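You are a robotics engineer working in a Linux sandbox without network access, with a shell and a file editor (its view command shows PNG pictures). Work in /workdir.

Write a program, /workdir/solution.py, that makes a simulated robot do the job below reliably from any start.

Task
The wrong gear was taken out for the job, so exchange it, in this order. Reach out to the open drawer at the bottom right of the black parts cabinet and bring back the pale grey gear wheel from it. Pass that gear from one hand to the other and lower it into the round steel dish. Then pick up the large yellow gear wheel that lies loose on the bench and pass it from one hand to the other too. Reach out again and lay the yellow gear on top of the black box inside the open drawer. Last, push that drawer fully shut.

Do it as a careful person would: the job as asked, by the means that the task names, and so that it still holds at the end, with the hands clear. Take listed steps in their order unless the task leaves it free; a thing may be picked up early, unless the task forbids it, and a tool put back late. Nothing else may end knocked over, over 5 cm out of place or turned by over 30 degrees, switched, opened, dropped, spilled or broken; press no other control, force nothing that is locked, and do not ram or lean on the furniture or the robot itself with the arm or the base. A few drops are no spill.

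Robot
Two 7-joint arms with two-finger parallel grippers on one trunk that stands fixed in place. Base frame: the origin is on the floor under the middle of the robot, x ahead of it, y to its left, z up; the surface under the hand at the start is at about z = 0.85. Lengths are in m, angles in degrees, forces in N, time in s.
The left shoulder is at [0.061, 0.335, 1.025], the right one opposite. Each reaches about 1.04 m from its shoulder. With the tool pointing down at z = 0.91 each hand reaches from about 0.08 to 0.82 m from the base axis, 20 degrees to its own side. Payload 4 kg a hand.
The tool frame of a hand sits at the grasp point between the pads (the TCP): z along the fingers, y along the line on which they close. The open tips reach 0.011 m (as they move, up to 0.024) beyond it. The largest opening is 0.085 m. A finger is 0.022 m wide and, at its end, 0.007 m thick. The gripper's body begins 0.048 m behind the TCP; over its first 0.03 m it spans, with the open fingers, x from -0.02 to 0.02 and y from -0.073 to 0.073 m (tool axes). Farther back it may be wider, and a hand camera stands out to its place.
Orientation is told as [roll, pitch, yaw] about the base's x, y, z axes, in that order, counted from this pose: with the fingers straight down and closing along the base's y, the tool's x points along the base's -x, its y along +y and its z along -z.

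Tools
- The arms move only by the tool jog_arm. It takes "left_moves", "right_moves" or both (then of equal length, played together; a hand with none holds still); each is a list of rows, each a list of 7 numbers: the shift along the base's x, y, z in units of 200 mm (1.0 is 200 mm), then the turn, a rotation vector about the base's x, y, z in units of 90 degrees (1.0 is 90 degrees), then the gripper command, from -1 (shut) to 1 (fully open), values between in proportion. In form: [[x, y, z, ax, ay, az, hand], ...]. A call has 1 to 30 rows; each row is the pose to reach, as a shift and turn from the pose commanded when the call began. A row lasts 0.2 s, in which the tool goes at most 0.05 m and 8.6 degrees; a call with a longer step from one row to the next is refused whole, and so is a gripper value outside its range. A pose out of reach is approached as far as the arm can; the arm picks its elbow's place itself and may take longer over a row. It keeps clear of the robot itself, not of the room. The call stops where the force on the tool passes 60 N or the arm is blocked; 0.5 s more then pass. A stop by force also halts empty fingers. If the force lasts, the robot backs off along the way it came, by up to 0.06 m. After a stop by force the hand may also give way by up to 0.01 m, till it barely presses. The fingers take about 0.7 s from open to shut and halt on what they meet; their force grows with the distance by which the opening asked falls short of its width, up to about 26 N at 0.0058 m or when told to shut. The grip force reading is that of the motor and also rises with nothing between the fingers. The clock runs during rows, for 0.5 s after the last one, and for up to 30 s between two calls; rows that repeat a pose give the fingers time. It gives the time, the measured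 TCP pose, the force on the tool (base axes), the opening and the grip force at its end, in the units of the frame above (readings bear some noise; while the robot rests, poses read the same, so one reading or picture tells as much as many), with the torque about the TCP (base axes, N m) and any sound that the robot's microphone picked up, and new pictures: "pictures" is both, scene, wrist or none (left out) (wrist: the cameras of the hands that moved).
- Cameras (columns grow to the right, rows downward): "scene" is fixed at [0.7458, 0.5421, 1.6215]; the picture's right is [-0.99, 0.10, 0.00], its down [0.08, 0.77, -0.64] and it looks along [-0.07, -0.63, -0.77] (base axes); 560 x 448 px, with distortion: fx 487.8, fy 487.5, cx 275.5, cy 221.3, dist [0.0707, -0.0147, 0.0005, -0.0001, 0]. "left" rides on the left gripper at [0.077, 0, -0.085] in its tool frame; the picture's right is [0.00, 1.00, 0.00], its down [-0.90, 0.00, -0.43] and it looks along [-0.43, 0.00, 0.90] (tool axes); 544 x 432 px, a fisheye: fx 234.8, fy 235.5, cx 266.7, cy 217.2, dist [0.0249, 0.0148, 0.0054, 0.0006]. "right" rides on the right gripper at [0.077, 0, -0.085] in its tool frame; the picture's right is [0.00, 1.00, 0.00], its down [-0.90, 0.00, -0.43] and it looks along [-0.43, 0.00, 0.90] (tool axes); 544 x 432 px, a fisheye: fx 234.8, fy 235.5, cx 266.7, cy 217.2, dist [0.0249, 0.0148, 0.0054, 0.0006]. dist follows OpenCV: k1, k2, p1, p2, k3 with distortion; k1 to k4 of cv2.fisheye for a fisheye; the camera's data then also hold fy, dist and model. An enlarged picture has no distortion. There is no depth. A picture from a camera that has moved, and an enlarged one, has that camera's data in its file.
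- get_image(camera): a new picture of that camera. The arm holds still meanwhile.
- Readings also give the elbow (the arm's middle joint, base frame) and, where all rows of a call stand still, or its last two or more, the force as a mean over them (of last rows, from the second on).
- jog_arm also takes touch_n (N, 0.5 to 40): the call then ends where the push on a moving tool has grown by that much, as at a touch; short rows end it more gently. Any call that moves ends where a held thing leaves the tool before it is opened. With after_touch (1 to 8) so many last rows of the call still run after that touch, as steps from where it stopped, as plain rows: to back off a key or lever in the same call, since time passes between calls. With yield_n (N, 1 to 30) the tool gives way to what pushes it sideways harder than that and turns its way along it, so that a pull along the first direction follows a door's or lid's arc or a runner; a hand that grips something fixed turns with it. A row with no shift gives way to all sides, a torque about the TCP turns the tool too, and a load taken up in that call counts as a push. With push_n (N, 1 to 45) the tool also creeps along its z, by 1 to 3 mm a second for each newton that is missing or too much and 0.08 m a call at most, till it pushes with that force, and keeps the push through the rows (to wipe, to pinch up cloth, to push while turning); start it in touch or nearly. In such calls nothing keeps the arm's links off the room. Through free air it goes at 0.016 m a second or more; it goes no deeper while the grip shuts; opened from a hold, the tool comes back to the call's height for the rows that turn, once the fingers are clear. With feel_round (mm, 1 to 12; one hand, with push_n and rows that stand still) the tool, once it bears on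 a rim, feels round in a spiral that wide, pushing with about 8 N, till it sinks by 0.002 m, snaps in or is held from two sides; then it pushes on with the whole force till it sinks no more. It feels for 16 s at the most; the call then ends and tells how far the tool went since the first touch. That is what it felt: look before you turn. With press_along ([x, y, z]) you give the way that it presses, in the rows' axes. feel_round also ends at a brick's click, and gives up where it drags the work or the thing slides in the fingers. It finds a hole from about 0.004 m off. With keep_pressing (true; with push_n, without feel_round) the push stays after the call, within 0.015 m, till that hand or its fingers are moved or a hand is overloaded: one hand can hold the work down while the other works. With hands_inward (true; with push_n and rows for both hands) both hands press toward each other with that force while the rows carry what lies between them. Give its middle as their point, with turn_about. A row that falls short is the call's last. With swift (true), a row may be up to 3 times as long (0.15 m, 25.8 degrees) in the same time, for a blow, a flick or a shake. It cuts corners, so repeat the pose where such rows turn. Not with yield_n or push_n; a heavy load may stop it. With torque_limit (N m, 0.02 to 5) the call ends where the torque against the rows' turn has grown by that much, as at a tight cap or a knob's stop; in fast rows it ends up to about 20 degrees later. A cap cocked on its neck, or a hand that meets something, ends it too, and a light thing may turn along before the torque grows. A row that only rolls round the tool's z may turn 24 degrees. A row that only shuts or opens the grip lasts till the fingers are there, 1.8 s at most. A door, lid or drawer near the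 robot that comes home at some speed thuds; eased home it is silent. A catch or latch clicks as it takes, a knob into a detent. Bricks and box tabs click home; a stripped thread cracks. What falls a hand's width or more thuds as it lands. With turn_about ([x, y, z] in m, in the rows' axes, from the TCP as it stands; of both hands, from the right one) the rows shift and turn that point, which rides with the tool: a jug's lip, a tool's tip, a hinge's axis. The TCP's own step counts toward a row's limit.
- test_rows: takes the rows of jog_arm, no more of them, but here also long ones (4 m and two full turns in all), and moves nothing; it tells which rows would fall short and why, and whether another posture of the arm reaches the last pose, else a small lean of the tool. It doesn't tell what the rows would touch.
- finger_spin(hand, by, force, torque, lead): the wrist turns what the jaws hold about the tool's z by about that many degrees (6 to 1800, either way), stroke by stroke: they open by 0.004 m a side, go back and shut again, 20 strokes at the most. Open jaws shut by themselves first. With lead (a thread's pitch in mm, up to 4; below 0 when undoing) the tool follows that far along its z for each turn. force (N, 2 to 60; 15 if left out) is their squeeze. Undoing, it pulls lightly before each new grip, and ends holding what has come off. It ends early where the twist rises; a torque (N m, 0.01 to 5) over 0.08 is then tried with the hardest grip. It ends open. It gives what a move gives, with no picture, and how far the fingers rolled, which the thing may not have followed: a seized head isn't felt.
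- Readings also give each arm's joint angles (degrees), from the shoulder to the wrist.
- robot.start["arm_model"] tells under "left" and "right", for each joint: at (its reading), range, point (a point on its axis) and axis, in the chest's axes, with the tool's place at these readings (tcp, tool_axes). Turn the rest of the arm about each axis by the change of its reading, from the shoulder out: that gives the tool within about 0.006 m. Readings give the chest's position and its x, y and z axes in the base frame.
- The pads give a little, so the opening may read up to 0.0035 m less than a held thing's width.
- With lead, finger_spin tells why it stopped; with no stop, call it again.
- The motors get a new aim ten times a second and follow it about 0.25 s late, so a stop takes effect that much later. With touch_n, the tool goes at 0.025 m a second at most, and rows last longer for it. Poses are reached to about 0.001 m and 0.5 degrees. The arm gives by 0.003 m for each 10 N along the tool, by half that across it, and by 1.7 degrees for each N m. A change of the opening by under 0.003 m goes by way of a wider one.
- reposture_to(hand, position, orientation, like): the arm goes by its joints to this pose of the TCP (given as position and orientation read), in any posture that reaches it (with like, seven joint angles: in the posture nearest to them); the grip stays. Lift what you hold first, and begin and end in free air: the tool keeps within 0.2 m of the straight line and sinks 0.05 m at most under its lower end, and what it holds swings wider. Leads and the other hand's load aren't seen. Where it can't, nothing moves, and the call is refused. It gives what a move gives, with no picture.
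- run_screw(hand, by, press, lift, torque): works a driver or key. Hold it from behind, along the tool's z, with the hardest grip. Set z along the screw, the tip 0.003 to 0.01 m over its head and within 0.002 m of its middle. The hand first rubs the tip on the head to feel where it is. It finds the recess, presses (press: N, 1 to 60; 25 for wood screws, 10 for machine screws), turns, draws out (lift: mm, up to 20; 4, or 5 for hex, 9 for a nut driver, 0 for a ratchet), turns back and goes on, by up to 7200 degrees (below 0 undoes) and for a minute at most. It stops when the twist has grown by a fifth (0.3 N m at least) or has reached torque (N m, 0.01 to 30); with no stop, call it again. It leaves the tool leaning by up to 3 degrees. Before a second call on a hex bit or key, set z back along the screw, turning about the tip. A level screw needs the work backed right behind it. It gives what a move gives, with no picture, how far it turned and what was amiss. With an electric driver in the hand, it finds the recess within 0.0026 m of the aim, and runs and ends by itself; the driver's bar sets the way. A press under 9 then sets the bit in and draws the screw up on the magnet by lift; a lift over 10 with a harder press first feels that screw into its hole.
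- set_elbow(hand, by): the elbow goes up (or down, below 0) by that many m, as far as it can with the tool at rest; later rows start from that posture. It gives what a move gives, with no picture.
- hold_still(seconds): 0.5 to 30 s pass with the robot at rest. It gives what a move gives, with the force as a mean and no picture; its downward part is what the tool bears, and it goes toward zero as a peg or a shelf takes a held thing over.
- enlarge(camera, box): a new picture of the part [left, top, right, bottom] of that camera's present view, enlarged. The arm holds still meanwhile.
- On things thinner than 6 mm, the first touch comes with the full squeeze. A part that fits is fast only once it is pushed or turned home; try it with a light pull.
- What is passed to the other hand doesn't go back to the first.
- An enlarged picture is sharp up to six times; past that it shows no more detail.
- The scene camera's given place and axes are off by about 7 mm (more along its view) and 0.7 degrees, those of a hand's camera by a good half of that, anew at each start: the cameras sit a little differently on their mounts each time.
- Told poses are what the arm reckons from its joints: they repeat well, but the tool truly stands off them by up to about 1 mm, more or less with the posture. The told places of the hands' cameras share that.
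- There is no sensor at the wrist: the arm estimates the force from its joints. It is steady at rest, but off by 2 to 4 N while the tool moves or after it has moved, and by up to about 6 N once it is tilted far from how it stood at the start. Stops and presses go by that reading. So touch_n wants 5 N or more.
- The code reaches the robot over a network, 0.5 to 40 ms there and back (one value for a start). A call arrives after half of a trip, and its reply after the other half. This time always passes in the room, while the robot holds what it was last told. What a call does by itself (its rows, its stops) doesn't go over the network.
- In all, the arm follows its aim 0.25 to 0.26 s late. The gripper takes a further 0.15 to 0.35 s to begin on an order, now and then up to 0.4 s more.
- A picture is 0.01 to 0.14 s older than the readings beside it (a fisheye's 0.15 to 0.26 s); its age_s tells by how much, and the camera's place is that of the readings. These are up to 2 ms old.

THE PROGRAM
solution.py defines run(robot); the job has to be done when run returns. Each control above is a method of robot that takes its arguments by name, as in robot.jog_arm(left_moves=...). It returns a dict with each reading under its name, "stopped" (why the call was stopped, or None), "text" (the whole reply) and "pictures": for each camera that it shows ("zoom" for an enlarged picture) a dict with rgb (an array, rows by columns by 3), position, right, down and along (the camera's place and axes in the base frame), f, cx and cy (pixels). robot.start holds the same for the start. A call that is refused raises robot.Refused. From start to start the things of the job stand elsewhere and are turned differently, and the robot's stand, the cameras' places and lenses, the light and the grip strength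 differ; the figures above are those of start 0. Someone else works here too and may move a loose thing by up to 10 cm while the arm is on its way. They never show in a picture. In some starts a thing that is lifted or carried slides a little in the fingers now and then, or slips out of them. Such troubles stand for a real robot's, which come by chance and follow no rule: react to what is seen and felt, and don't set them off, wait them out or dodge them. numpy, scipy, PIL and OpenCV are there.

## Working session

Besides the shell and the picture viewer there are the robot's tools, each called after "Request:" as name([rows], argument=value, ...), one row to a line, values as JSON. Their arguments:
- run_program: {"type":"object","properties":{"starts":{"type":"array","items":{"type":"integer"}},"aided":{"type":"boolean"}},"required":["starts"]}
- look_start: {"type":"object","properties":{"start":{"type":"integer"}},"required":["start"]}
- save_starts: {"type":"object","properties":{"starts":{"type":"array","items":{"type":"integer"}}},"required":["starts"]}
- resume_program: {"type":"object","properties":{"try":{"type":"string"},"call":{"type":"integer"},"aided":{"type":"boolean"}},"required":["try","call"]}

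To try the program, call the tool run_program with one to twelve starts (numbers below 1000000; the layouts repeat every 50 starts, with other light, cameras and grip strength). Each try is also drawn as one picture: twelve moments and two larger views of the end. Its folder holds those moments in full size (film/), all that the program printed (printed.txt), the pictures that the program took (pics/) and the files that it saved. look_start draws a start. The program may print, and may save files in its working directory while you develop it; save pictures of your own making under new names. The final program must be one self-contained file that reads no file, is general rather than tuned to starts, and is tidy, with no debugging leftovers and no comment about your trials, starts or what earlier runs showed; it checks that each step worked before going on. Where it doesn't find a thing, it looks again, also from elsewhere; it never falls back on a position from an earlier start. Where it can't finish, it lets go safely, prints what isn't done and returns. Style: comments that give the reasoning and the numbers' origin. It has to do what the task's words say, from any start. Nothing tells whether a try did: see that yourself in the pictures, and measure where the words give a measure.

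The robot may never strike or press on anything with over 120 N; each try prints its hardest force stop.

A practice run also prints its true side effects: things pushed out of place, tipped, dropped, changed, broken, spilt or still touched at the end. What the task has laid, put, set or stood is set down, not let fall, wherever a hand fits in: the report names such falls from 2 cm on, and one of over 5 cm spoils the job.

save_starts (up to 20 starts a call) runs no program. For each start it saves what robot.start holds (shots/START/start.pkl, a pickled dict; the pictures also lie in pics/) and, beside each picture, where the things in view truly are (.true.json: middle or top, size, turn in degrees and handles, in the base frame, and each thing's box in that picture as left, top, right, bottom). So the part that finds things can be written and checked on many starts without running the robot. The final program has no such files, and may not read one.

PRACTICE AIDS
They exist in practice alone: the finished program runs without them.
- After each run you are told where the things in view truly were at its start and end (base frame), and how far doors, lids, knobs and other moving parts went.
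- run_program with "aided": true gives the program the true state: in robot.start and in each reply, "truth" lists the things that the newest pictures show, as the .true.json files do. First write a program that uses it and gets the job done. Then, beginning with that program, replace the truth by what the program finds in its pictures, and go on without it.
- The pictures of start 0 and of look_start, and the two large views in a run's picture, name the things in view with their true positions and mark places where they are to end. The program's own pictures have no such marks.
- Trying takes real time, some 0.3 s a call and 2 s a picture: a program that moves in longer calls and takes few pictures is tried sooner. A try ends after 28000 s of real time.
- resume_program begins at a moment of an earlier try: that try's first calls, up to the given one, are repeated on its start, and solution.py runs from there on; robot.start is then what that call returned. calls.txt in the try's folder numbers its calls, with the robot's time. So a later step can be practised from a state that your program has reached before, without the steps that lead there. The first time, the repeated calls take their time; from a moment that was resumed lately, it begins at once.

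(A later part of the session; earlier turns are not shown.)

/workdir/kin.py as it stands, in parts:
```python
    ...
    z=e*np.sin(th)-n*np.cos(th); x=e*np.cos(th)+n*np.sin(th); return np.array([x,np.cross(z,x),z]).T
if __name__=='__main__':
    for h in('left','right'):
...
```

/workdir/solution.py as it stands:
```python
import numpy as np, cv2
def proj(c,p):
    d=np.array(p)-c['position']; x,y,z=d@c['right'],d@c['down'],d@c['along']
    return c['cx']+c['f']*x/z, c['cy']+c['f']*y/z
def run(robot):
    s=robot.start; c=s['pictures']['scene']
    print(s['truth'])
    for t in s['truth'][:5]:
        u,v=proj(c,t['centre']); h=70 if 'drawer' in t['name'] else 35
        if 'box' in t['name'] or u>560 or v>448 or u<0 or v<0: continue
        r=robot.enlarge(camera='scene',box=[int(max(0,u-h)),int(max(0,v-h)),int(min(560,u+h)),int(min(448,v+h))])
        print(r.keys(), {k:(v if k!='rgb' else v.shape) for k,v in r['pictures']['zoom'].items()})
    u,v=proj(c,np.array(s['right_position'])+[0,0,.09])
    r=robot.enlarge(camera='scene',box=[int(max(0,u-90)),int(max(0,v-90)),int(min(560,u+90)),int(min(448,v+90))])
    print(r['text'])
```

```bash
cd /workdir; mkdir -p dev; cat > dev/aided1.py <<'E'
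import numpy as np, cv2, pickle
from scipy.spatial.transform import Rotation as Rot
UP=np.array([0,0,1.]); R0=np.diag([-1.,1,-1]); SIDE={'left':1,'right':-1}; OTHER={'left':'right','right':'left'}
OPEN=0.085
def unit(v): return v/np.linalg.norm(v)
def tip(w): return 0.011+np.sqrt(0.0575**2-(w/2-0.0055)**2)-0.044
def tool(psi,th):
    psi,th=np.radians([psi,th]); e=np.array([np.cos(psi),np.sin(psi),0])
    z=e*np.sin(th)-UP*np.cos(th); x=e*np.cos(th)+UP*np.sin(th); return np.array([x,np.cross(z,x),z]).T
def grip_point(th,w):
    """tool-frame point: the pad's lowest level, under the gear's axis"""
    t=np.radians(th); h=0.0035
    off=(min(h/max(np.tan(t),1e-6),0.022*np.cos(t))-h*np.tan(t))/2
    return np.array([-0.011,0,tip(w)])+off*np.array([np.cos(t),0,np.sin(t)])
def stretch(hand,p,R):
    return np.linalg.norm(p-0.3095*R[:,2]-[0.061,0.335*SIDE[hand],1.025])
class Bot:
    def __init__(s,robot):
        s.r=robot; s.last=dict(robot.start); s.w={'left':OPEN,'right':OPEN}; s.log=[]
    def pose(s,h):
        return np.array(s.last[h+'_position']),Rot.from_euler('xyz',s.last[h+'_orientation'],degrees=True).as_matrix()@R0
    def took(s,r):
        s.last.update(r); return r
    def rows(s,h,p,R,n,k0,k1,P0,Q0):
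        pc,Rc=s.pose(h); rv=Rot.from_matrix(R@Q0.T).as_rotvec(); out=[]
        for k in range(k0+1,k1+1):
            f=k/n; q=Rot.from_rotvec(rv*f).as_matrix()@Q0
            out.append([*((P0+(p-P0)*f-pc)/.2),*(Rot.from_matrix(q@Rc.T).as_rotvec()/(np.pi/2)),2*s.w[h]/OPEN-1])
        return [[float(x) for x in r] for r in out]
    def move(s,goals,step=.035,**kw):
        st={h:s.pose(h) for h in goals}
        n=max(int(np.ceil(max(np.linalg.norm(p-st[h][0])/step,Rot.from_matrix(R@st[h][1].T).magnitude()/np.radians(7.5),1))) for h,(p,R) in goals.items())
        for k0 in range(0,n,22):
            a={h+'_moves':s.rows(h,p,R,n,k0,min(n,k0+22),*st[h]) for h,(p,R) in goals.items()}
            r=s.took(s.r.jog_arm(**a,**kw))
            if r['stopped']: print('STOP',r['stopped']); break
        for h,(p,R) in goals.items():
            pc,Rc=s.pose(h); e=np.linalg.norm(pc-p); a=np.degrees(Rot.from_matrix(R@Rc.T).magnitude())
            print(f"t{r['clock']:.1f}",h,'err %.4f %.1f'%(e,a),r[h+'_joint angles'],r[h+'_contact_force'],r[h+'_grip_width'])
        return r
    def grip(s,h,w):
        s.w[h]=w; r=s.took(s.r.jog_arm(**{h+'_moves':[[0,0,0,0,0,0,2*w/OPEN-1]]}))
        print('grip',h,w,r[h+'_grip_width'],r[h+'_grip_force'],r['left_contact_force'],r['right_contact_force'],r['stopped']); return r
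    def shot(s,cam,tag,zoom=None):
        r=s.r.get_image(camera=cam) if zoom is None else s.r.enlarge(camera=cam,box=zoom)
        pic=list(r['pictures'].values())[0]
        s.log.append(dict(tag=tag,cam=cam,pic=pic,truth=r.get('truth'),poses={h:s.pose(h) for h in SIDE},w={h:s.last[h+'_grip_width'] for h in SIDE}))
        g=[(t['centre'],t['tilt']) for t in r.get('truth',[]) if 'gear' in t['name']]
        print('  shot',tag,cam,g); return r
def best_reach(hand,spot,w,tilts,heads,lim=0.72):
    best=None
    for th in tilts:
        for ps in heads:
            R=tool(ps,th); p=spot-R@grip_point(th,w)
            st=max(stretch(hand,p,R),stretch(hand,p+[-.03,0,.06],R))
            c=th+.5*abs(ps)+3000*max(0,st-lim)
            if best is None or c<best[0]: best=(c,ps,th,st)
    return best
def meet(giver,al,be,D,t,centre_y=0.03,z=1.02):
    """poses of both hands for the pass; gear frame origin: middle of the face away from the giver"""
    A=tool(0,al); best=None
    for sg in (1,-1):
        F=np.array([[0,sg,0],[sg,0,0],[0,0,-1.]]).T; B=F@tool(0,be)
        d=unit(A[:,2]-B[:,2])*-SIDE[giver]
        f=A[:,2]+B[:,2]+.05*(A[:,0]+B[:,0]); f=unit(f-d*(f@d))
        W=np.array([f,d,np.cross(f,d)])
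        sc=(W@(A[:,0]+B[:,0]))[2]
        if best is None or sc>best[0]: best=(sc,W,B)
    _,W,B=best
    fw=(W@(A[:,2]+B[:,2]))[0]/2
    c=np.array([0.47+0.31*fw,centre_y,z]); n=W[:,2]
    RA,RB=W@A,W@B
    return (c+n*.001-RA@grip_point(al,D),RA),(c+n*(t+.002)-RB@grip_point(be,D),RB),n
def run(robot):
    b=Bot(robot); T=robot.start['truth']
    def find(n,size=None): return np.array([t for t in T if n in t['name'] and (size is None or abs(t['size'][0]-size)<.003)][0]['centre'])
    grey,yel,dish,box=find('gear',.048),find('gear',.034),find('dish'),find('project')
    home={h:(np.array([.42,.27*SIDE[h],1.1]),tool(0,20)) for h in SIDE}
    try:
        b.move({h:(np.array([.42,.27*SIDE[h],1.13]),tool(180,0)) for h in SIDE})
        b.move({h:(np.array([.42,.27*SIDE[h],1.13]),tool(-90*SIDE[h],0)) for h in SIDE})
        b.move(home)
        for h in SIDE: b.shot(h,'home'); b.shot(h,'homez',[130,200,410,420])
        def pick(h,spot,D,ps,th,tag):
            R=tool(ps,th); p=spot-R@grip_point(th,D); back=-R[:,2]*[1,1,0]
            b.w[h]=D+.018
            b.move({h:(p+back*.07+UP*.09,R)}); b.shot(h,tag+'_hover')
            b.move({h:(p+UP*.025,R)}); b.shot(h,tag+'_pre'); b.shot(h,tag+'_prez',[170,210,370,370])
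            b.w[h]=D+.010
            b.move({h:(p+UP*.004,R)},step=.01)
            b.move({h:(p-UP*.008,R)},step=.001,touch_n=6)
            pc,_=b.pose(h); print('touch dz',(pc-p).round(4),'model',(R@[0,0,tip(D)-tip(D+.01)])[2])
            b.move({h:(p+UP*.001,R)})
            b.grip(h,0); b.shot(h,tag+'_shut',[170,210,370,370])
            b.move({h:(p+UP*.04,R)},step=.015); b.shot(h,tag+'_lift',[170,210,370,370])
            b.move({h:(p+back*.12+UP*.08,R)})
        def handover(g,al,be,D,t,tag):
            r=OTHER[g]; A,B,n=meet(g,al,be,D,t)
            b.w[r]=D+.024
            b.move({g:(A[0]-A[1][:,2]*.05,A[1]),r:(B[0]-B[1][:,2]*.1,B[1])})
            b.move({g:A,r:(B[0]-n*.04,B[1])})
            for h in (g,r): b.shot(h,tag+'_meet'); b.shot(h,tag+'_meetz',[170,210,370,370])
            b.shot('scene',tag+'_meet')
            b.move({r:B},step=.01); b.shot(r,tag+'_in',[170,210,370,370])
            b.grip(r,0); b.grip(g,D+.024)
            b.move({g:(A[0]+n*.05,A[1])},step=.015)
            for h in (g,r): b.shot(h,tag+'_passed',[170,210,370,370])
            b.move({g:(A[0]+n*.05-A[1][:,2]*.06,A[1]),r:(B[0]-B[1][:,2]*.05,B[1])})
            b.move({g:home[g]})
        def place(h,spot,D,ps,th,tag):
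            R=tool(ps,th); p=spot+UP*.002-R@grip_point(th,D); back=-R[:,2]*[1,1,0]
            b.move({h:(p+back*.1+UP*.1,R)}); b.shot(h,tag+'_hover')
            b.move({h:(p+UP*.045,R)}); b.shot(h,tag+'_pre'); b.shot(h,tag+'_prez',[170,210,370,370])
            b.move({h:(p+UP*.006,R)},step=.01)
            b.move({h:(p-UP*.008,R)},step=.001,touch_n=6)
            pc,_=b.pose(h); print('touch dz',(pc-p).round(4))
            b.grip(h,D+.008)
            b.move({h:(p+UP*.05,R)},step=.01); b.shot(h,tag+'_left')
            b.move({h:(p+back*.1+UP*.1,R)})
        gs=np.r_[grey[:2],.898]; ds=np.r_[dish[:2],.852]; ys=np.r_[yel[:2],.85]; bs=np.r_[box[:2],.898]
        opts=[]
        for g in SIDE:
            a=best_reach(g,gs,.048,range(30,56),range(-15,16,5)); c=best_reach(OTHER[g],ds,.048,range(0,36),range(-50,51,10))
            opts.append((a[0]+c[0],g,a,c))
        _,g,a,c=min(opts); print(opts)
        pick(g,gs,.048,a[1],a[2],'grey'); handover(g,a[2],c[2],.048,.007,'grey'); place(OTHER[g],ds,.048,c[1],c[2],'dish')
        b.move(home)
        opts=[]
        for g in SIDE:
            a=best_reach(g,ys,.034,range(0,56),range(-50,51,10)); c=best_reach(OTHER[g],bs,.034,range(30,56),range(-15,16,5))
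            opts.append((a[0]+c[0],g,a,c))
        _,g,a,c=min(opts); print(opts)
        pick(g,ys,.034,a[1],a[2],'yel'); handover(g,a[2],c[2],.034,.006,'yel'); place(OTHER[g],bs,.034,c[1],c[2],'box')
        h='left' if box[1]>0 else 'right'
        if h!=OTHER[g]: b.move(home)
        R=tool(0,65); b.w[h]=0; tp=R@[0.011,0,tip(0)]
        f=np.array([box[0]-.043,box[1],.898])
        print('stretch',stretch(h,f+[.115,0,0]-tp,R))
        b.move({h:(f+[-.06,0,.06]-tp,R)}); b.shot(h,'push_hover')
        b.move({h:(f+[-.03,0,0]-tp,R)},step=.02)
        b.move({h:(f+[.1,0,0]-tp,R)},step=.005,touch_n=15)
        b.move({h:(f+[.125,0,0]-tp,R)},step=.002,touch_n=12)
        print('tip at',b.pose(h)[0]+tp-f)
        b.move({h:(f+[-.0,0,.04]-tp,R)}); b.shot(h,'pushed')
        b.move(home); b.shot('scene','end')
    finally:
        pickle.dump(b.log,open('log.pkl','wb'))
E
cp dev/aided1.py solution.py
```

```text
(no output)
```

Request:
run_program(starts=[2], aided=true)

```text
start 2: the program crashed; ended at 94 s after 87 calls; force stops 0; side effects: gear yellow tipped; gear yellow is still touched; picture: runs/005_start2/film.png
truly, at the start (base frame, m): large gear wheel middle [0.773, 0.019, 0.903], turned -90.0 degrees; parts dish middle [0.462, 0.039, 0.867], turned -15.0 degrees; large gear wheel middle [0.576, -0.098, 0.855], turned 8.0 degrees; project box middle [0.777, 0.021, 0.886], turned -90.0 degrees; bottom-row far-right drawer middle [0.803, 0.021, 0.889], slid to 0.115 (shut 0.0, open 0.118)
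truly, at the end (base frame, m): large gear wheel middle [0.462, 0.039, 0.859], turned 0.0 degrees; parts dish middle [0.462, 0.039, 0.867], turned -15.0 degrees; large gear wheel middle [0.701, 0.015, 0.995], turned 82.0 degrees; project box middle [0.777, 0.022, 0.886], turned -90.0 degrees; bottom-row far-right drawer middle [0.803, 0.021, 0.889], slid to 0.1154 (shut 0.0, open 0.118); battery box middle [0.875, 0.029, 1.013], turned -91.0 degrees; narrow perfboard middle [0.88, 0.035, 0.962], turned -90.0 degrees; small perfboard middle [0.881, -0.005, 0.957], turned -89.0 degrees; small motor middle [0.834, 0.007, 0.881], turned -10.0 degrees; printed block middle [0.909, 0.021, 1.007], turned -90.0 degrees; third-lowest-row far-right drawer middle [0.918, 0.021, 1.011], slid to 0.0 (shut 0.0, open 0.118); control knob middle [0.88, 0.118, 0.956], turned -90.0 degrees; fourth-lowest-row far-right drawer middle [0.919, -0.009, 1.067], slid to 0.0 (shut 0.0, open 0.118); fourth-lowest-row seventh-from-left drawer middle [0.919, 0.051, 1.067], slid to 0.0 (shut 0.0, open 0.118); second-lowest-row far-right drawer middle [0.918, 0.021, 0.95], slid to 0.0 (shut 0.0, open 0.118); control knob middle [0.867, 0.154, 0.956], turned -76.0 degrees
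truly, parts that move: bottom-row far-right drawer slides from 0 (shut) to 118 (open) mm: 115 at the start, 114.6 to 115.4 on the way, 115.4 at the end; sweep button slides from 0 (shut) to 3 (open) mm: -0 at the start, -0 to -0 on the way, -0 at the end; servo tester switch turns from -12 (shut) to 12 (open) degrees: -12 at the start, -12 to -12 on the way, -12 at the end; servo horn turns from -92 (shut) to 92 (open) degrees: -0 at the start, -0 to -0 on the way, -0 at the end; servo angle dial turns from -90 (shut) to 90 (open) degrees: -0 at the start, -0 to -0 on the way, -0 at the end; third-lowest-row far-right drawer slides from 0 (shut) to 118 (open) mm: 0 at the start, 0 to 0 on the way, 0 at the end; fourth-lowest-row far-right drawer slides from 0 (shut) to 118 (open) mm: 0 at the start, 0 to 0 on the way, 0 at the end; second-lowest-row far-right drawer slides from 0 (shut) to 118 (open) mm: 0 at the start, 0 to 0 on the way, 0 at the end
scene [([0.462, 0.039, 0.859], 180), ([0.549, 0.036, 1.02], 89)]
t76.4 right err 0.0013 0.1 [139.9, -90.2, 91.7, 115.2, -42.3, 0.1, 38.4] [-1.1, 2.2, 2.6] 0.0584
  shot yel_in right [([0.462, 0.039, 0.859], 180), ([0.549, 0.036, 1.02], 89)]
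grip right 0 0.0336 30.6 [5.1, -1.0, 0.7] [-1.1, 2.0, 1.7] None
grip left 0.058 0.0584 0.0 [4.0, -1.0, -1.4] [-0.4, 2.4, 1.5] None
t80.2 left err 0.0003 0.2 [-41.9, 57.3, -48.1, 115.2, 100.3, -51.1, -25.9] [4.9, -1.0, -1.3] 0.0584
  shot yel_passed left [([0.462, 0.039, 0.859], 180), ([0.549, 0.036, 1.021], 89)]
  shot yel_passed right [([0.462, 0.039, 0.859], 180), ([0.549, 0.036, 1.021], 89)]
t81.2 left err 0.0012 0.5 [-49.0, 55.0, -45.1, 115.7, 107.9, -56.9, -30.4] [3.8, -1.4, -0.8] 0.0584
t81.2 right err 0.0004 0.4 [132.5, -88.2, 94.2, 118.4, -41.7, 5.3, 37.6] [0.0, 1.6, 2.3] 0.0336
t84.5 left err 0.0004 0.5 [-87.2, -30.1, -59.5, 104.9, 143.8, -74.3, -148.4] [0.3, 0.4, 0.0] 0.0584
t89.2 right err 0.0339 16.0 [175.2, -58.2, 96.5, 68.4, 76.4, 70.5, -68.7] [1.6, 1.3, 0.1] 0.0336
  shot box_hover right [([0.462, 0.039, 0.859], 180), ([0.694, 0.018, 1.001], 164)]
t89.9 right err 0.0991 16.1 [175.2, -58.2, 96.5, 68.4, 76.3, 70.5, -68.7] [1.2, 1.0, -0.1] 0.0336
  shot box_pre right [([0.462, 0.039, 0.859], 180), ([0.694, 0.018, 1.0], 164)]
  shot box_prez right [([0.462, 0.039, 0.859], 180), ([0.694, 0.018, 1.0], 164)]
t90.7 right err 0.1239 16.1 [175.3, -60.6, 92.3, 68.2, 80.3, 73.5, -69.4] [-0.4, 2.2, -0.9] 0.0336
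Traceback (most recent call last):
  File "solution.py", line 133, in run
    pick(g,ys,.034,a[1],a[2],'yel'); handover(g,a[2],c[2],.034,.006,'yel'); place(OTHER[g],bs,.034,c[1],c[2],'box')
                                                                            ~~~~~^^^^^^^^^^^^^^^^^^^^^^^^^^^^^^^^^^
  File "solution.py", line 115, in place
    b.move({h:(p-UP*.008,R)},step=.001,touch_n=6)
    ~~~~~~^^^^^^^^^^^^^^^^^^^^^^^^^^^^^^^^^^^^^^^
  File "solution.py", line 35, in move
    r=s.took(s.r.jog_arm(**a,**kw))
             ~~~~~~~~~~~^^^^^^^^^^
Refused: row 1 steps farther than a row can; nothing moved
```

```bash
cd /workdir; head -90 runs/005_start2/printed.txt | cut -c1-170; ls runs/005_start2
```

```text
t1.1 left err 0.0006 0.1 [-35.9, 13.1, -57.6, 82.4, 11.0, 90.4, 159.1] [-0.4, -0.3, 1.5] 0.0851
t1.1 right err 0.0004 0.2 [-41.9, 17.0, -69.7, 82.1, 15.9, 91.7, 153.8] [-0.1, 1.8, -1.3] 0.0851
t4.2 left err 0.0005 0.2 [-23.5, 10.2, -40.4, 82.3, 6.7, 90.1, 73.7] [0.6, -0.3, 0.3] 0.0851
t4.2 right err 0.0003 0.3 [-29.1, 11.1, -47.8, 82.5, 8.2, 90.0, 71.6] [-1.5, 0.1, 0.1] 0.0851
t7.3 left err 0.0004 0.4 [-33.1, -7.8, -39.1, 105.2, -2.8, 60.8, -6.0] [1.0, -0.9, 1.3] 0.0851
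t7.3 right err 0.0006 0.3 [-40.8, -8.6, -44.6, 105.2, -5.4, 61.0, -2.6] [-1.0, 0.7, -1.3] 0.0851
  shot home left [([0.773, 0.019, 0.903], 0), ([0.576, -0.098, 0.855], 0)]
  shot homez left [([0.773, 0.019, 0.903], 0), ([0.576, -0.098, 0.855], 0)]
  shot home right [([0.773, 0.019, 0.903], 0), ([0.576, -0.098, 0.855], 0)]
  shot homez right [([0.773, 0.019, 0.903], 0), ([0.576, -0.098, 0.855], 0)]
[(30.0, 'left', (30.0, 0, 30, np.float64(0.6588395157225728)), (0.0, 0, 0, np.float64(0.5706337481112906))), (30.0, 'right', (30.0, 0, 30, np.float64(0.6778860578869832))
t11.2 left err 0.0008 0.2 [17.3, 48.6, -34.8, 52.7, 48.2, 64.5, -50.5] [1.7, -1.0, 1.4] 0.0665
  shot grey_hover left [([0.773, 0.019, 0.903], 0), ([0.576, -0.098, 0.855], 0)]
t12.5 left err 0.0006 0.2 [17.7, 55.3, -32.2, 50.4, 49.5, 59.2, -50.4] [1.1, -1.0, 0.3] 0.0665
  shot grey_pre left [([0.773, 0.019, 0.903], 0), ([0.576, -0.098, 0.855], 0)]
  shot grey_prez left [([0.773, 0.019, 0.903], 0), ([0.576, -0.098, 0.855], 0)]
t13.7 left err 0.0005 0.2 [17.0, 56.6, -33.0, 52.3, 51.8, 57.2, -52.7] [-0.7, 0.5, 2.5] 0.0584
t16.6 left err 0.0059 0.6 [16.9, 56.5, -32.4, 53.9, 52.2, 55.3, -54.0] [-0.7, -0.8, 4.9] 0.0589
touch dz [ 0.0006  0.0003 -0.0022] model -0.0017009287138757794
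t17.3 left err 0.0031 0.5 [17.2, 56.8, -32.4, 52.8, 51.8, 56.6, -53.6] [0.7, 1.2, 3.7] 0.0584
grip left 0 0.0481 26.7 [1.9, -1.0, 5.6] [0.9, 1.6, 0.2] None
  shot grey_shut left [([0.773, 0.019, 0.903], 0), ([0.576, -0.098, 0.855], 0)]
t21.2 left err 0.0051 0.1 [17.5, 55.2, -33.3, 49.1, 49.7, 60.6, -49.8] [-0.4, 0.0, 1.2] 0.0481
  shot grey_lift left [([0.774, 0.019, 0.938], 0), ([0.576, -0.098, 0.855], 0)]
t22.6 left err 0.0006 0.1 [16.4, 45.8, -35.5, 60.6, 49.7, 61.4, -55.6] [0.7, -1.5, 1.4] 0.0481
t26.4 left err 0.0010 0.3 [-53.0, 94.2, -92.5, 112.9, 21.2, 16.3, -23.8] [5.3, -2.2, 0.4] 0.0481
t26.4 right err 0.0012 0.2 [-11.5, 43.7, -5.8, 118.9, -95.8, 82.4, 158.0] [-0.5, 3.9, 3.1] 0.0725
t27.3 left err 0.0013 0.2 [-45.7, 93.1, -90.9, 111.4, 21.3, 10.1, -23.5] [4.6, -0.1, -0.7] 0.0481
t27.3 right err 0.0014 0.6 [-4.9, 45.4, -9.0, 116.4, -103.4, 78.2, 158.5] [-0.2, 2.0, 2.3] 0.0725
  shot grey_meet left [([0.552, 0.035, 1.019], 91), ([0.576, -0.098, 0.855], 0)]
  shot grey_meetz left [([0.551, 0.035, 1.019], 91), ([0.576, -0.098, 0.855], 0)]
  shot grey_meet right [([0.552, 0.035, 1.019], 91), ([0.576, -0.098, 0.855], 0)]
  shot grey_meetz right [([0.552, 0.035, 1.019], 91), ([0.576, -0.098, 0.855], 0)]
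  shot grey_meet scene [([0.552, 0.035, 1.019], 91), ([0.576, -0.098, 0.855], 0)]
t28.8 right err 0.0005 0.3 [-0.4, 45.9, -10.4, 113.8, -107.9, 74.5, 158.2] [-0.6, 1.8, 2.8] 0.072
  shot grey_in right [([0.552, 0.035, 1.019], 91), ([0.576, -0.098, 0.855], 0)]
grip right 0 0.0481 30.1 [4.7, 0.1, -0.6] [-0.2, 2.2, 2.9] None
grip left 0.07200000000000001 0.0725 0.0 [3.4, -0.5, -0.6] [-0.1, 2.5, 3.1] None
t33.3 left err 0.0001 0.3 [-51.0, 95.3, -93.5, 108.2, 23.0, 19.2, -24.7] [2.9, 0.2, 0.2] 0.0725
  shot grey_passed left [([0.552, 0.035, 1.019], 91), ([0.576, -0.098, 0.855], 0)]
  shot grey_passed right [([0.552, 0.036, 1.019], 91), ([0.576, -0.098, 0.855], 0)]
t34.3 left err 0.0012 0.3 [-58.9, 97.0, -95.3, 108.2, 21.5, 27.7, -22.6] [5.5, -1.7, 1.1] 0.0725
t34.3 right err 0.0011 0.3 [-5.9, 44.7, -8.1, 116.9, -102.1, 78.6, 158.6] [-0.5, 3.3, 2.2] 0.0481
t37.4 left err 0.0013 0.5 [-79.9, 18.9, -113.6, 104.9, 30.7, 67.7, -40.9] [1.6, 0.0, 1.9] 0.0725
t42.4 right err 0.0009 0.2 [60.3, 37.4, 33.9, 71.0, -20.4, 77.4, -27.3] [1.1, 1.3, -0.6] 0.0481
  shot dish_hover right [([0.461, 0.039, 0.958], 180), ([0.576, -0.098, 0.855], 0)]
t43.3 right err 0.0005 0.3 [59.9, 40.1, 32.2, 77.0, -21.8, 69.0, -25.8] [1.9, 1.0, 0.2] 0.0481
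  shot dish_pre right [([0.461, 0.039, 0.902], 180), ([0.576, -0.098, 0.855], 0)]
  shot dish_prez right [([0.461, 0.039, 0.902], 180), ([0.576, -0.098, 0.855], 0)]
t44.7 right err 0.0013 0.3 [59.6, 42.5, 31.0, 80.3, -22.9, 63.4, -25.3] [0.8, 1.7, -0.7] 0.0481
STOP stopped in row 9 (right hand): the force on the tool changed by as much as was asked; the commanded pose now lies on the row's line, as far along as the tool got
t47.1 right err 0.0107 0.4 [59.7, 42.7, 30.9, 80.5, -22.8, 62.9, -25.4] [0.4, 2.1, -0.3] 0.0481
touch dz [0.0001 0.0001 0.0027]
grip right 0.056 0.0568 0.0 [1.5, -0.7, -0.8] [0.7, 2.4, -0.9] None
t49.7 right err 0.0007 0.3 [59.5, 39.7, 31.3, 76.4, -20.9, 69.6, -26.5] [0.1, 0.7, -1.5] 0.0568
  shot dish_left right [([0.462, 0.039, 0.859], 180), ([0.576, -0.098, 0.855], 0)]
t51.4 right err 0.0007 0.3 [59.3, 37.3, 31.9, 70.7, -19.1, 77.4, -28.7] [0.8, 0.8, 0.4] 0.0568
t54.7 left err 0.0005 0.2 [-79.9, 19.3, -113.9, 104.8, 30.8, 67.9, -40.5] [0.5, -1.2, 1.3] 0.0725
t54.7 right err 0.0009 0.2 [63.6, -10.9, 41.7, 107.1, 16.0, 62.9, -26.4] [0.7, 2.9, 0.4] 0.0568
[(30.0, 'left', (0.0, 0, 0, np.float64(0.6911055763116477)), (30.0, 0, 30, np.float64(0.6818252270438462))), (30.0, 'right', (0.0, 0, 0, np.float64(0.5884784767593924)), 
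t59.0 left err 0.0012 0.3 [30.6, 62.8, -50.4, 26.6, 43.9, 98.7, -51.2] [1.2, 0.9, 0.9] 0.0524
  shot yel_hover left [([0.462, 0.039, 0.859], 180), ([0.576, -0.098, 0.855], 0)]
t59.9 left err 0.0010 0.1 [27.3, 65.3, -51.8, 36.9, 45.5, 89.8, -55.5] [0.4, -0.2, 0.5] 0.0524
  shot yel_pre left [([0.462, 0.039, 0.859], 180), ([0.576, -0.098, 0.855], 0)]
  shot yel_prez left [([0.462, 0.039, 0.859], 180), ([0.576, -0.098, 0.855], 0)]
t61.1 left err 0.0011 0.2 [26.5, 66.2, -51.1, 39.6, 45.5, 86.9, -56.4] [-0.4, 0.1, 0.2] 0.0444
STOP stopped in row 11 (left hand): the force on the tool changed by as much as was asked; the commanded pose now lies on the row's line, as far along as the tool got
t63.8 left err 0.0067 0.4 [26.4, 66.4, -50.9, 40.1, 45.4, 86.3, -56.1] [0.2, 2.2, 1.1] 0.0444
touch dz [-0.0003  0.0001 -0.0013] model -0.0012565066683314502
t65.3 left err 0.0014 0.2 [26.3, 66.3, -50.8, 40.2, 45.3, 86.3, -56.5] [-0.9, 0.4, 0.1] 0.0444
grip left 0 0.0336 29.3 [1.3, -0.5, 1.7] [-0.8, 2.8, -0.4] None
  shot yel_shut left [([0.462, 0.039, 0.859], 180), ([0.576, -0.097, 0.855], 0)]
t68.0 left err 0.0011 0.2 [28.1, 64.6, -50.4, 34.8, 44.0, 91.5, -54.3] [-0.6, 0.8, -0.2] 0.0336
  shot yel_lift left [([0.462, 0.039, 0.859], 180), ([0.576, -0.098, 0.894], 0)]
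t69.0 left err 0.0009 0.5 [30.0, 62.9, -49.8, 28.8, 43.2, 96.9, -51.3] [1.6, -0.3, 0.7] 0.0336
t74.0 left err 0.0005 0.1 [-42.0, 57.3, -48.4, 115.3, 100.0, -50.5, -25.8] [4.9, -0.6, -0.7] 0.0336
t74.0 right err 0.0007 0.2 [125.1, -83.3, 98.2, 120.0, -42.5, 13.8, 37.0] [0.0, 4.5, 1.2] 0.0584
t74.9 left err 0.0003 0.3 [-35.6, 59.0, -50.1, 113.5, 93.6, -46.7, -22.1] [3.7, -1.3, -0.2] 0.0336
t74.9 right err 0.0011 0.3 [135.3, -85.9, 96.6, 113.3, -42.7, 9.3, 37.3] [-0.1, 3.6, 2.1] 0.0584
  shot yel_meet left [([0.462, 0.039, 0.859], 180), ([0.549, 0.035, 1.02], 89)]
  shot yel_meetz left [([0.462, 0.039, 0.859], 180), ([0.549, 0.035, 1.02], 89)]
  shot yel_meet right [([0.462, 0.039, 0.859], 180), ([0.549, 0.036, 1.02], 89)]
  shot yel_meetz right [([0.462, 0.039, 0.859], 180), ([0.549, 0.036, 1.02], 89)]
  shot yel_meet scene [([0.462, 0.039, 0.859], 180), ([0.549, 0.036, 1.02], 89)]
t76.4 right err 0.0013 0.1 [139.9, -90.2, 91.7, 115.2, -42.3, 0.1, 38.4] [-1.1, 2.2, 2.6] 0.0584
  shot yel_in right [([0.462, 0.039, 0.859], 180), ([0.549, 0.036, 1.02], 89)]
grip right 0 0.0336 30.6 [5.1, -1.0, 0.7] [-1.1, 2.0, 1.7] None
grip left 0.058 0.0584 0.0 [4.0, -1.0, -1.4] [-0.4, 2.4, 1.5] None
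t80.2 left err 0.0003 0.2 [-41.9, 57.3, -48.1, 115.2, 100.3, -51.1, -25.9] [4.9, -1.0, -1.3] 0.0584
  shot yel_passed left [([0.462, 0.039, 0.859], 180), ([0.549, 0.036, 1.021], 89)]
calls.txt
film
film.png
log.pkl
pics
printed.txt
solution.py
```

View /workdir/runs/005_start2/film.png

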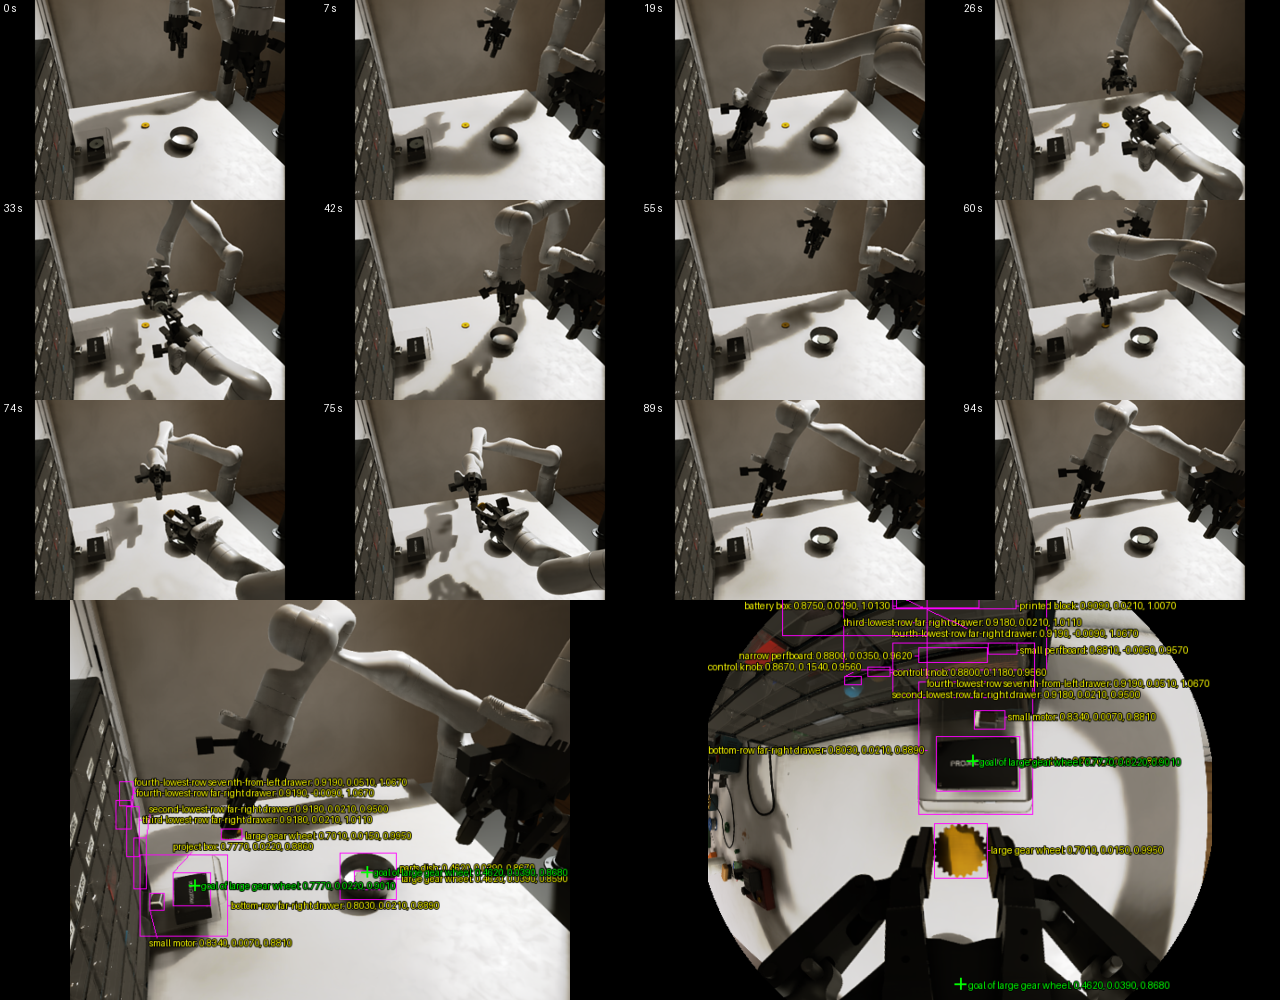

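```bash
cd /workdir; sed -e 's/_,g,a,c=min(opts); print(opts)/_,g,a,c=opts[1]/' -e 's/np.array(\[.42,.27\*SIDE\[h\],1.1\])/np.array([.54,.25*SIDE[h],1.1])/' dev/aided1.py > solution.py
```

```text
(no output)
```

Request:
run_program(starts=[3], aided=true)

```text
start 3: the program crashed; ended at 8 s after 4 calls; force stops 0; side effects: none; picture: runs/006_start3/film.png
truly, at the start (base frame, m): large gear wheel middle [0.773, -0.031, 0.903], turned -90.0 degrees; parts dish middle [0.389, 0.032, 0.867], turned 155.0 degrees; large gear wheel middle [0.57, -0.094, 0.855], turned 159.0 degrees; project box middle [0.777, -0.029, 0.886], turned -90.0 degrees; bottom-row far-right drawer middle [0.803, -0.029, 0.889], slid to 0.115 (shut 0.0, open 0.118)
truly, at the end (base frame, m): large gear wheel middle [0.773, -0.031, 0.903], turned -90.0 degrees; parts dish middle [0.389, 0.032, 0.867], turned 155.0 degrees; large gear wheel middle [0.57, -0.094, 0.855], turned 159.0 degrees; project box middle [0.777, -0.029, 0.886], turned -90.0 degrees; bottom-row far-right drawer middle [0.803, -0.029, 0.889], slid to 0.115 (shut 0.0, open 0.118); battery pack middle [0.541, 0.512, 0.896], turned -90.0 degrees; sweep button middle [0.487, 0.508, 0.883], slid to -0.0 (shut 0.0, open 0.003); servo tester switch middle [0.487, 0.544, 0.882], turned to -12.0 degrees (shut -12.0, open 12.0); servo horn middle [0.549, 0.578, 0.921], turned to -0.0 degrees (shut -92.0, open 92.0); fifth-lowest-row third-from-left drawer middle [0.919, 0.239, 1.112], slid to 0.0 (shut 0.0, open 0.118); fourth-lowest-row third-from-left drawer middle [0.919, 0.239, 1.067], slid to 0.0 (shut 0.0, open 0.118); servo tester middle [0.515, 0.55, 0.884], turned -90.0 degrees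; fifth-lowest-row second-from-left drawer middle [0.919, 0.299, 1.112], slid to 0.0 (shut 0.0, open 0.118); gears drawer middle [0.919, 0.239, 1.157], slid to 0.0 (shut 0.0, open 0.118); fourth-lowest-row second-from-left drawer middle [0.919, 0.299, 1.067], slid to 0.0 (shut 0.0, open 0.118); fifth-lowest-row fourth-from-left drawer middle [0.919, 0.18, 1.112], slid to 0.0 (shut 0.0, open 0.118)
truly, parts that move: bottom-row far-right drawer slides from 0 (shut) to 118 (open) mm: 115 at the start, 115 to 115 on the way, 115 at the end; sweep button slides from 0 (shut) to 3 (open) mm: -0 at the start, -0 to -0 on the way, -0 at the end; servo tester switch turns from -12 (shut) to 12 (open) degrees: -12 at the start, -12 to -12 on the way, -12 at the end; servo horn turns from -92 (shut) to 92 (open) degrees: -0 at the start, -0 to -0 on the way, -0 at the end; servo angle dial turns from -90 (shut) to 90 (open) degrees: -0 at the start, -0 to -0 on the way, -0 at the end; fifth-lowest-row third-from-left drawer slides from 0 (shut) to 118 (open) mm: 0 at the start, 0 to 0 on the way, 0 at the end; fourth-lowest-row third-from-left drawer slides from 0 (shut) to 118 (open) mm: 0 at the start, 0 to 0 on the way, 0 at the end; fifth-lowest-row second-from-left drawer slides from 0 (shut) to 118 (open) mm: 0 at the start, 0 to 0 on the way, 0 at the end
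t1.5 left err 0.0007 0.2 [-6.4, 7.8, -18.2, 83.1, 2.3, 89.5, 168.3] [0.7, 0.5, -0.5] 0.0851
t1.5 right err 0.0007 0.1 [-41.6, 16.9, -68.9, 82.1, 15.7, 91.5, 153.9] [-2.0, -2.0, 0.2] 0.0851
t4.7 left err 0.0007 0.3 [0.5, 7.6, -10.4, 83.0, 1.3, 89.9, 79.2] [-0.4, -0.3, -0.6] 0.0851
t4.7 right err 0.0011 0.2 [-28.6, 11.1, -47.4, 82.4, 8.4, 90.2, 71.6] [-2.5, -1.8, 1.0] 0.0851
t7.8 left err 0.0001 0.3 [10.2, 10.1, -2.0, 88.7, 5.1, 62.0, -13.7] [-1.3, -2.0, -0.3] 0.0851
t7.8 right err 0.0008 0.2 [-12.9, 11.9, -30.8, 88.4, 13.0, 62.2, -20.4] [-1.6, -1.8, 0.2] 0.0851
Traceback (most recent call last):
  File "solution.py", line 83, in run
    for h in SIDE: b.shot(h,'home'); b.shot(h,'homez',[130,200,410,420])
                   ~~~~~~^^^^^^^^^^
  File "solution.py", line 48, in shot
    g=[(t['centre'],t['tilt']) for t in r.get('truth',[]) if 'gear' in t['name']]
                    ~^^^^^^^^
KeyError: 'tilt'
```

```bash
cd /workdir; sed -i "s/if 'gear' in t\['name'\]\]/if 'gear wheel' in t['name']]/; s/find('gear',/find('gear wheel',/g" solution.py dev/aided1.py; sed -i "s/        pickle.dump(b.log,open('log.pkl','wb'))/        pickle.dump(b.log,open('log.pkl','wb'))/" solution.py
```

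```text
(no output)
```

Request:
run_program(starts=[3], aided=true)

```text
start 3: the program ran to its end; ended at 114 s after 99 calls; force stops 0; side effects: gear yellow tipped; picture: runs/007_start3/film.png
truly, at the start (base frame, m): large gear wheel middle [0.773, -0.031, 0.903], turned -90.0 degrees; parts dish middle [0.389, 0.032, 0.867], turned 155.0 degrees; large gear wheel middle [0.57, -0.094, 0.855], turned 159.0 degrees; project box middle [0.777, -0.029, 0.886], turned -90.0 degrees; bottom-row far-right drawer middle [0.803, -0.029, 0.889], slid to 0.115 (shut 0.0, open 0.118)
truly, at the end (base frame, m): large gear wheel middle [0.389, 0.032, 0.859], turned -180.0 degrees; parts dish middle [0.389, 0.032, 0.867], turned 155.0 degrees; large gear wheel middle [0.894, -0.029, 0.903], turned 111.0 degrees; project box middle [0.894, -0.029, 0.886], turned -90.0 degrees; bottom-row far-right drawer middle [0.921, -0.029, 0.889], slid to 0.0 (shut 0.0, open 0.118); fifth-lowest-row third-from-left drawer middle [0.92, 0.239, 1.112], slid to 0.0 (shut 0.0, open 0.118); fourth-lowest-row third-from-left drawer middle [0.92, 0.239, 1.067], slid to 0.0 (shut 0.0, open 0.118); servo tester middle [0.515, 0.55, 0.884], turned -90.0 degrees; fifth-lowest-row second-from-left drawer middle [0.919, 0.299, 1.112], slid to 0.0 (shut 0.0, open 0.118); fourth-lowest-row second-from-left drawer middle [0.919, 0.299, 1.067], slid to 0.0 (shut 0.0, open 0.118); gears drawer middle [0.92, 0.239, 1.157], slid to 0.0 (shut 0.0, open 0.118); fifth-lowest-row fourth-from-left drawer middle [0.92, 0.18, 1.112], slid to 0.0 (shut 0.0, open 0.118); terminals drawer middle [0.919, 0.299, 1.157], slid to 0.0 (shut 0.0, open 0.118); control knob middle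 [0.869, 0.104, 0.956], turned -76.0 degrees; fourth-lowest-row fourth-from-left drawer middle [0.92, 0.18, 1.067], slid to 0.0 (shut 0.0, open 0.118); caps drawer middle [0.92, 0.18, 1.157], slid to 0.0 (shut 0.0, open 0.118)
truly, parts that move: bottom-row far-right drawer slides from 0 (shut) to 118 (open) mm: 115 at the start, 0 to 115 on the way, 0 at the end; sweep button slides from 0 (shut) to 3 (open) mm: -0 at the start, -0 to -0 on the way, -0 at the end; servo tester switch turns from -12 (shut) to 12 (open) degrees: -12 at the start, -12 to -12 on the way, -12 at the end; servo horn turns from -92 (shut) to 92 (open) degrees: -0 at the start, -0 to -0 on the way, -0 at the end; servo angle dial turns from -90 (shut) to 90 (open) degrees: -0 at the start, -0 to -0 on the way, -0 at the end; fifth-lowest-row third-from-left drawer slides from 0 (shut) to 118 (open) mm: 0 at the start, 0 to 0 on the way, 0 at the end; fourth-lowest-row third-from-left drawer slides from 0 (shut) to 118 (open) mm: 0 at the start, 0 to 0 on the way, 0 at the end; fifth-lowest-row second-from-left drawer slides from 0 (shut) to 118 (open) mm: 0 at the start, 0 to 0 on the way, 0 at the end
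4, -73.0, 125.0] [0.6, -0.9, 1.0] 0.0339
  shot box_hover left [([0.389, 0.032, 0.859], 180), ([0.728, -0.029, 1.003], 180)]
t84.6 left err 0.0017 0.2 [21.3, 61.6, -45.6, 36.6, -118.6, -70.6, 129.8] [0.5, 0.9, -0.2] 0.0339
  shot box_pre left [([0.389, 0.032, 0.859], 180), ([0.778, -0.028, 0.945], 180)]
  shot box_prez left [([0.389, 0.032, 0.859], 180), ([0.778, -0.028, 0.945], 180)]
t85.9 left err 0.0008 0.3 [20.5, 63.0, -44.6, 41.3, -116.9, -66.7, 125.9] [1.7, -0.1, 0.3] 0.0339
STOP stopped in row 13 (left hand): the force on the tool changed by as much as was asked; the commanded pose now lies on the row's line, as far along as the tool got
t89.1 left err 0.0089 0.3 [20.3, 63.3, -44.5, 42.0, -116.5, -65.8, 125.2] [1.7, -0.8, 1.0] 0.0339
touch dz [ 0.0009 -0.0006  0.0008]
grip left 0.042 0.0423 0.0 [0.3, -1.4, 0.3] [-1.3, -2.3, -1.2] None
t91.9 left err 0.0008 0.3 [21.8, 61.7, -46.2, 35.2, -118.0, -71.9, 130.4] [1.6, -0.5, 0.8] 0.0423
  shot box_left left [([0.389, 0.032, 0.859], 180), ([0.777, -0.029, 0.903], 180)]
t93.0 left err 0.0010 0.4 [19.8, 53.3, -48.0, 45.9, -119.1, -73.3, 124.6] [-0.9, -1.2, 0.4] 0.0423
t95.7 left err 0.0012 0.4 [-37.2, 22.2, -70.6, 88.1, -147.0, -67.9, 143.2] [1.0, 0.1, 1.6] 0.0423
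t95.7 right err 0.0007 0.4 [70.5, 23.4, 85.1, 91.0, 151.1, -67.6, -163.1] [-1.3, -2.1, -0.2] 0.0585
stretch 0.5700012156926674
t98.4 right err 0.0012 0.4 [65.1, 41.1, 30.9, 109.6, 119.6, 28.4, -161.6] [0.7, -2.6, -0.4] 0.0
  shot push_hover right [([0.389, 0.032, 0.859], 180), ([0.777, -0.029, 0.903], 180)]
t99.7 right err 0.0004 0.4 [49.3, 47.6, 11.4, 106.3, 125.9, 41.0, -162.8] [-1.2, -1.2, -0.5] 0.0
t106.2 right err 0.0002 0.1 [41.6, 56.0, 15.9, 83.3, 120.1, 26.1, -150.3] [-1.3, -1.4, -1.7] 0.0
STOP stopped in row 13 (right hand): the force on the tool changed by as much as was asked; the commanded pose now lies on the row's line, as far along as the tool got
t109.3 right err 0.0067 0.1 [41.0, 57.5, 17.2, 79.5, 117.6, 23.6, -147.7] [-0.8, -2.5, -1.6] 0.0
tip at [0.1184144  0.0006     0.00092666]
t110.7 right err 0.0010 0.2 [48.3, 44.6, 14.1, 101.2, 121.3, 34.1, -154.1] [-0.1, -0.9, -1.4] 0.0
  shot pushed right [([0.389, 0.032, 0.859], 180), ([0.894, -0.029, 0.903], 180)]
t114.1 left err 0.0002 0.3 [-36.7, 22.5, -70.5, 87.5, -146.9, -68.7, 143.3] [-1.1, -0.6, -0.7] 0.0423
t114.1 right err 0.0017 0.4 [-14.8, 12.1, -33.4, 88.4, 13.8, 62.3, -21.2] [-1.9, -0.6, -1.7] 0.0
  shot end scene [([0.389, 0.032, 0.859], 180), ([0.894, -0.029, 0.903], 180)]
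```

```bash
cd /workdir; cat > showlog.py <<'E'
import sys,pickle,numpy as np,cv2
def sheet(items,out,n=3,scale=1.0):
    H=max(i.shape[0] for _,i in items);Wd=max(i.shape[1] for _,i in items)
    W=np.zeros((H*((len(items)+n-1)//n),Wd*n,3),np.uint8)
    for k,(t,im) in enumerate(items):
        y,x=(k//n)*H,(k%n)*Wd; W[y:y+im.shape[0],x:x+im.shape[1]]=im if im.ndim==3 else im[...,None]
        cv2.putText(W,t,(x+3,y+int(14/scale)),0,.5/scale,(0,255,0),1 if scale>.7 else 2)
    if scale!=1: W=cv2.resize(W,None,fx=scale,fy=scale,interpolation=cv2.INTER_AREA)
    cv2.imwrite(out,W[...,::-1])
if __name__=='__main__':
    L=pickle.load(open(sys.argv[1]+'/log.pkl','rb'))
    sheet([(e['tag']+' '+e['cam'],e['pic']['rgb']) for e in L if e['tag'] in sys.argv[2:] or e['tag']+':'+e['cam'] in sys.argv[2:]],'a.png',4,.8)
E
python3 showlog.py runs/007_start3 home:right homez:right grey_hover grey_pre grey_prez grey_lift grey_meetz grey_passed:left dish_hover dish_pre dish_left yel_hover yel_prez yel_lift box_pre
```

```text
(no output)
```

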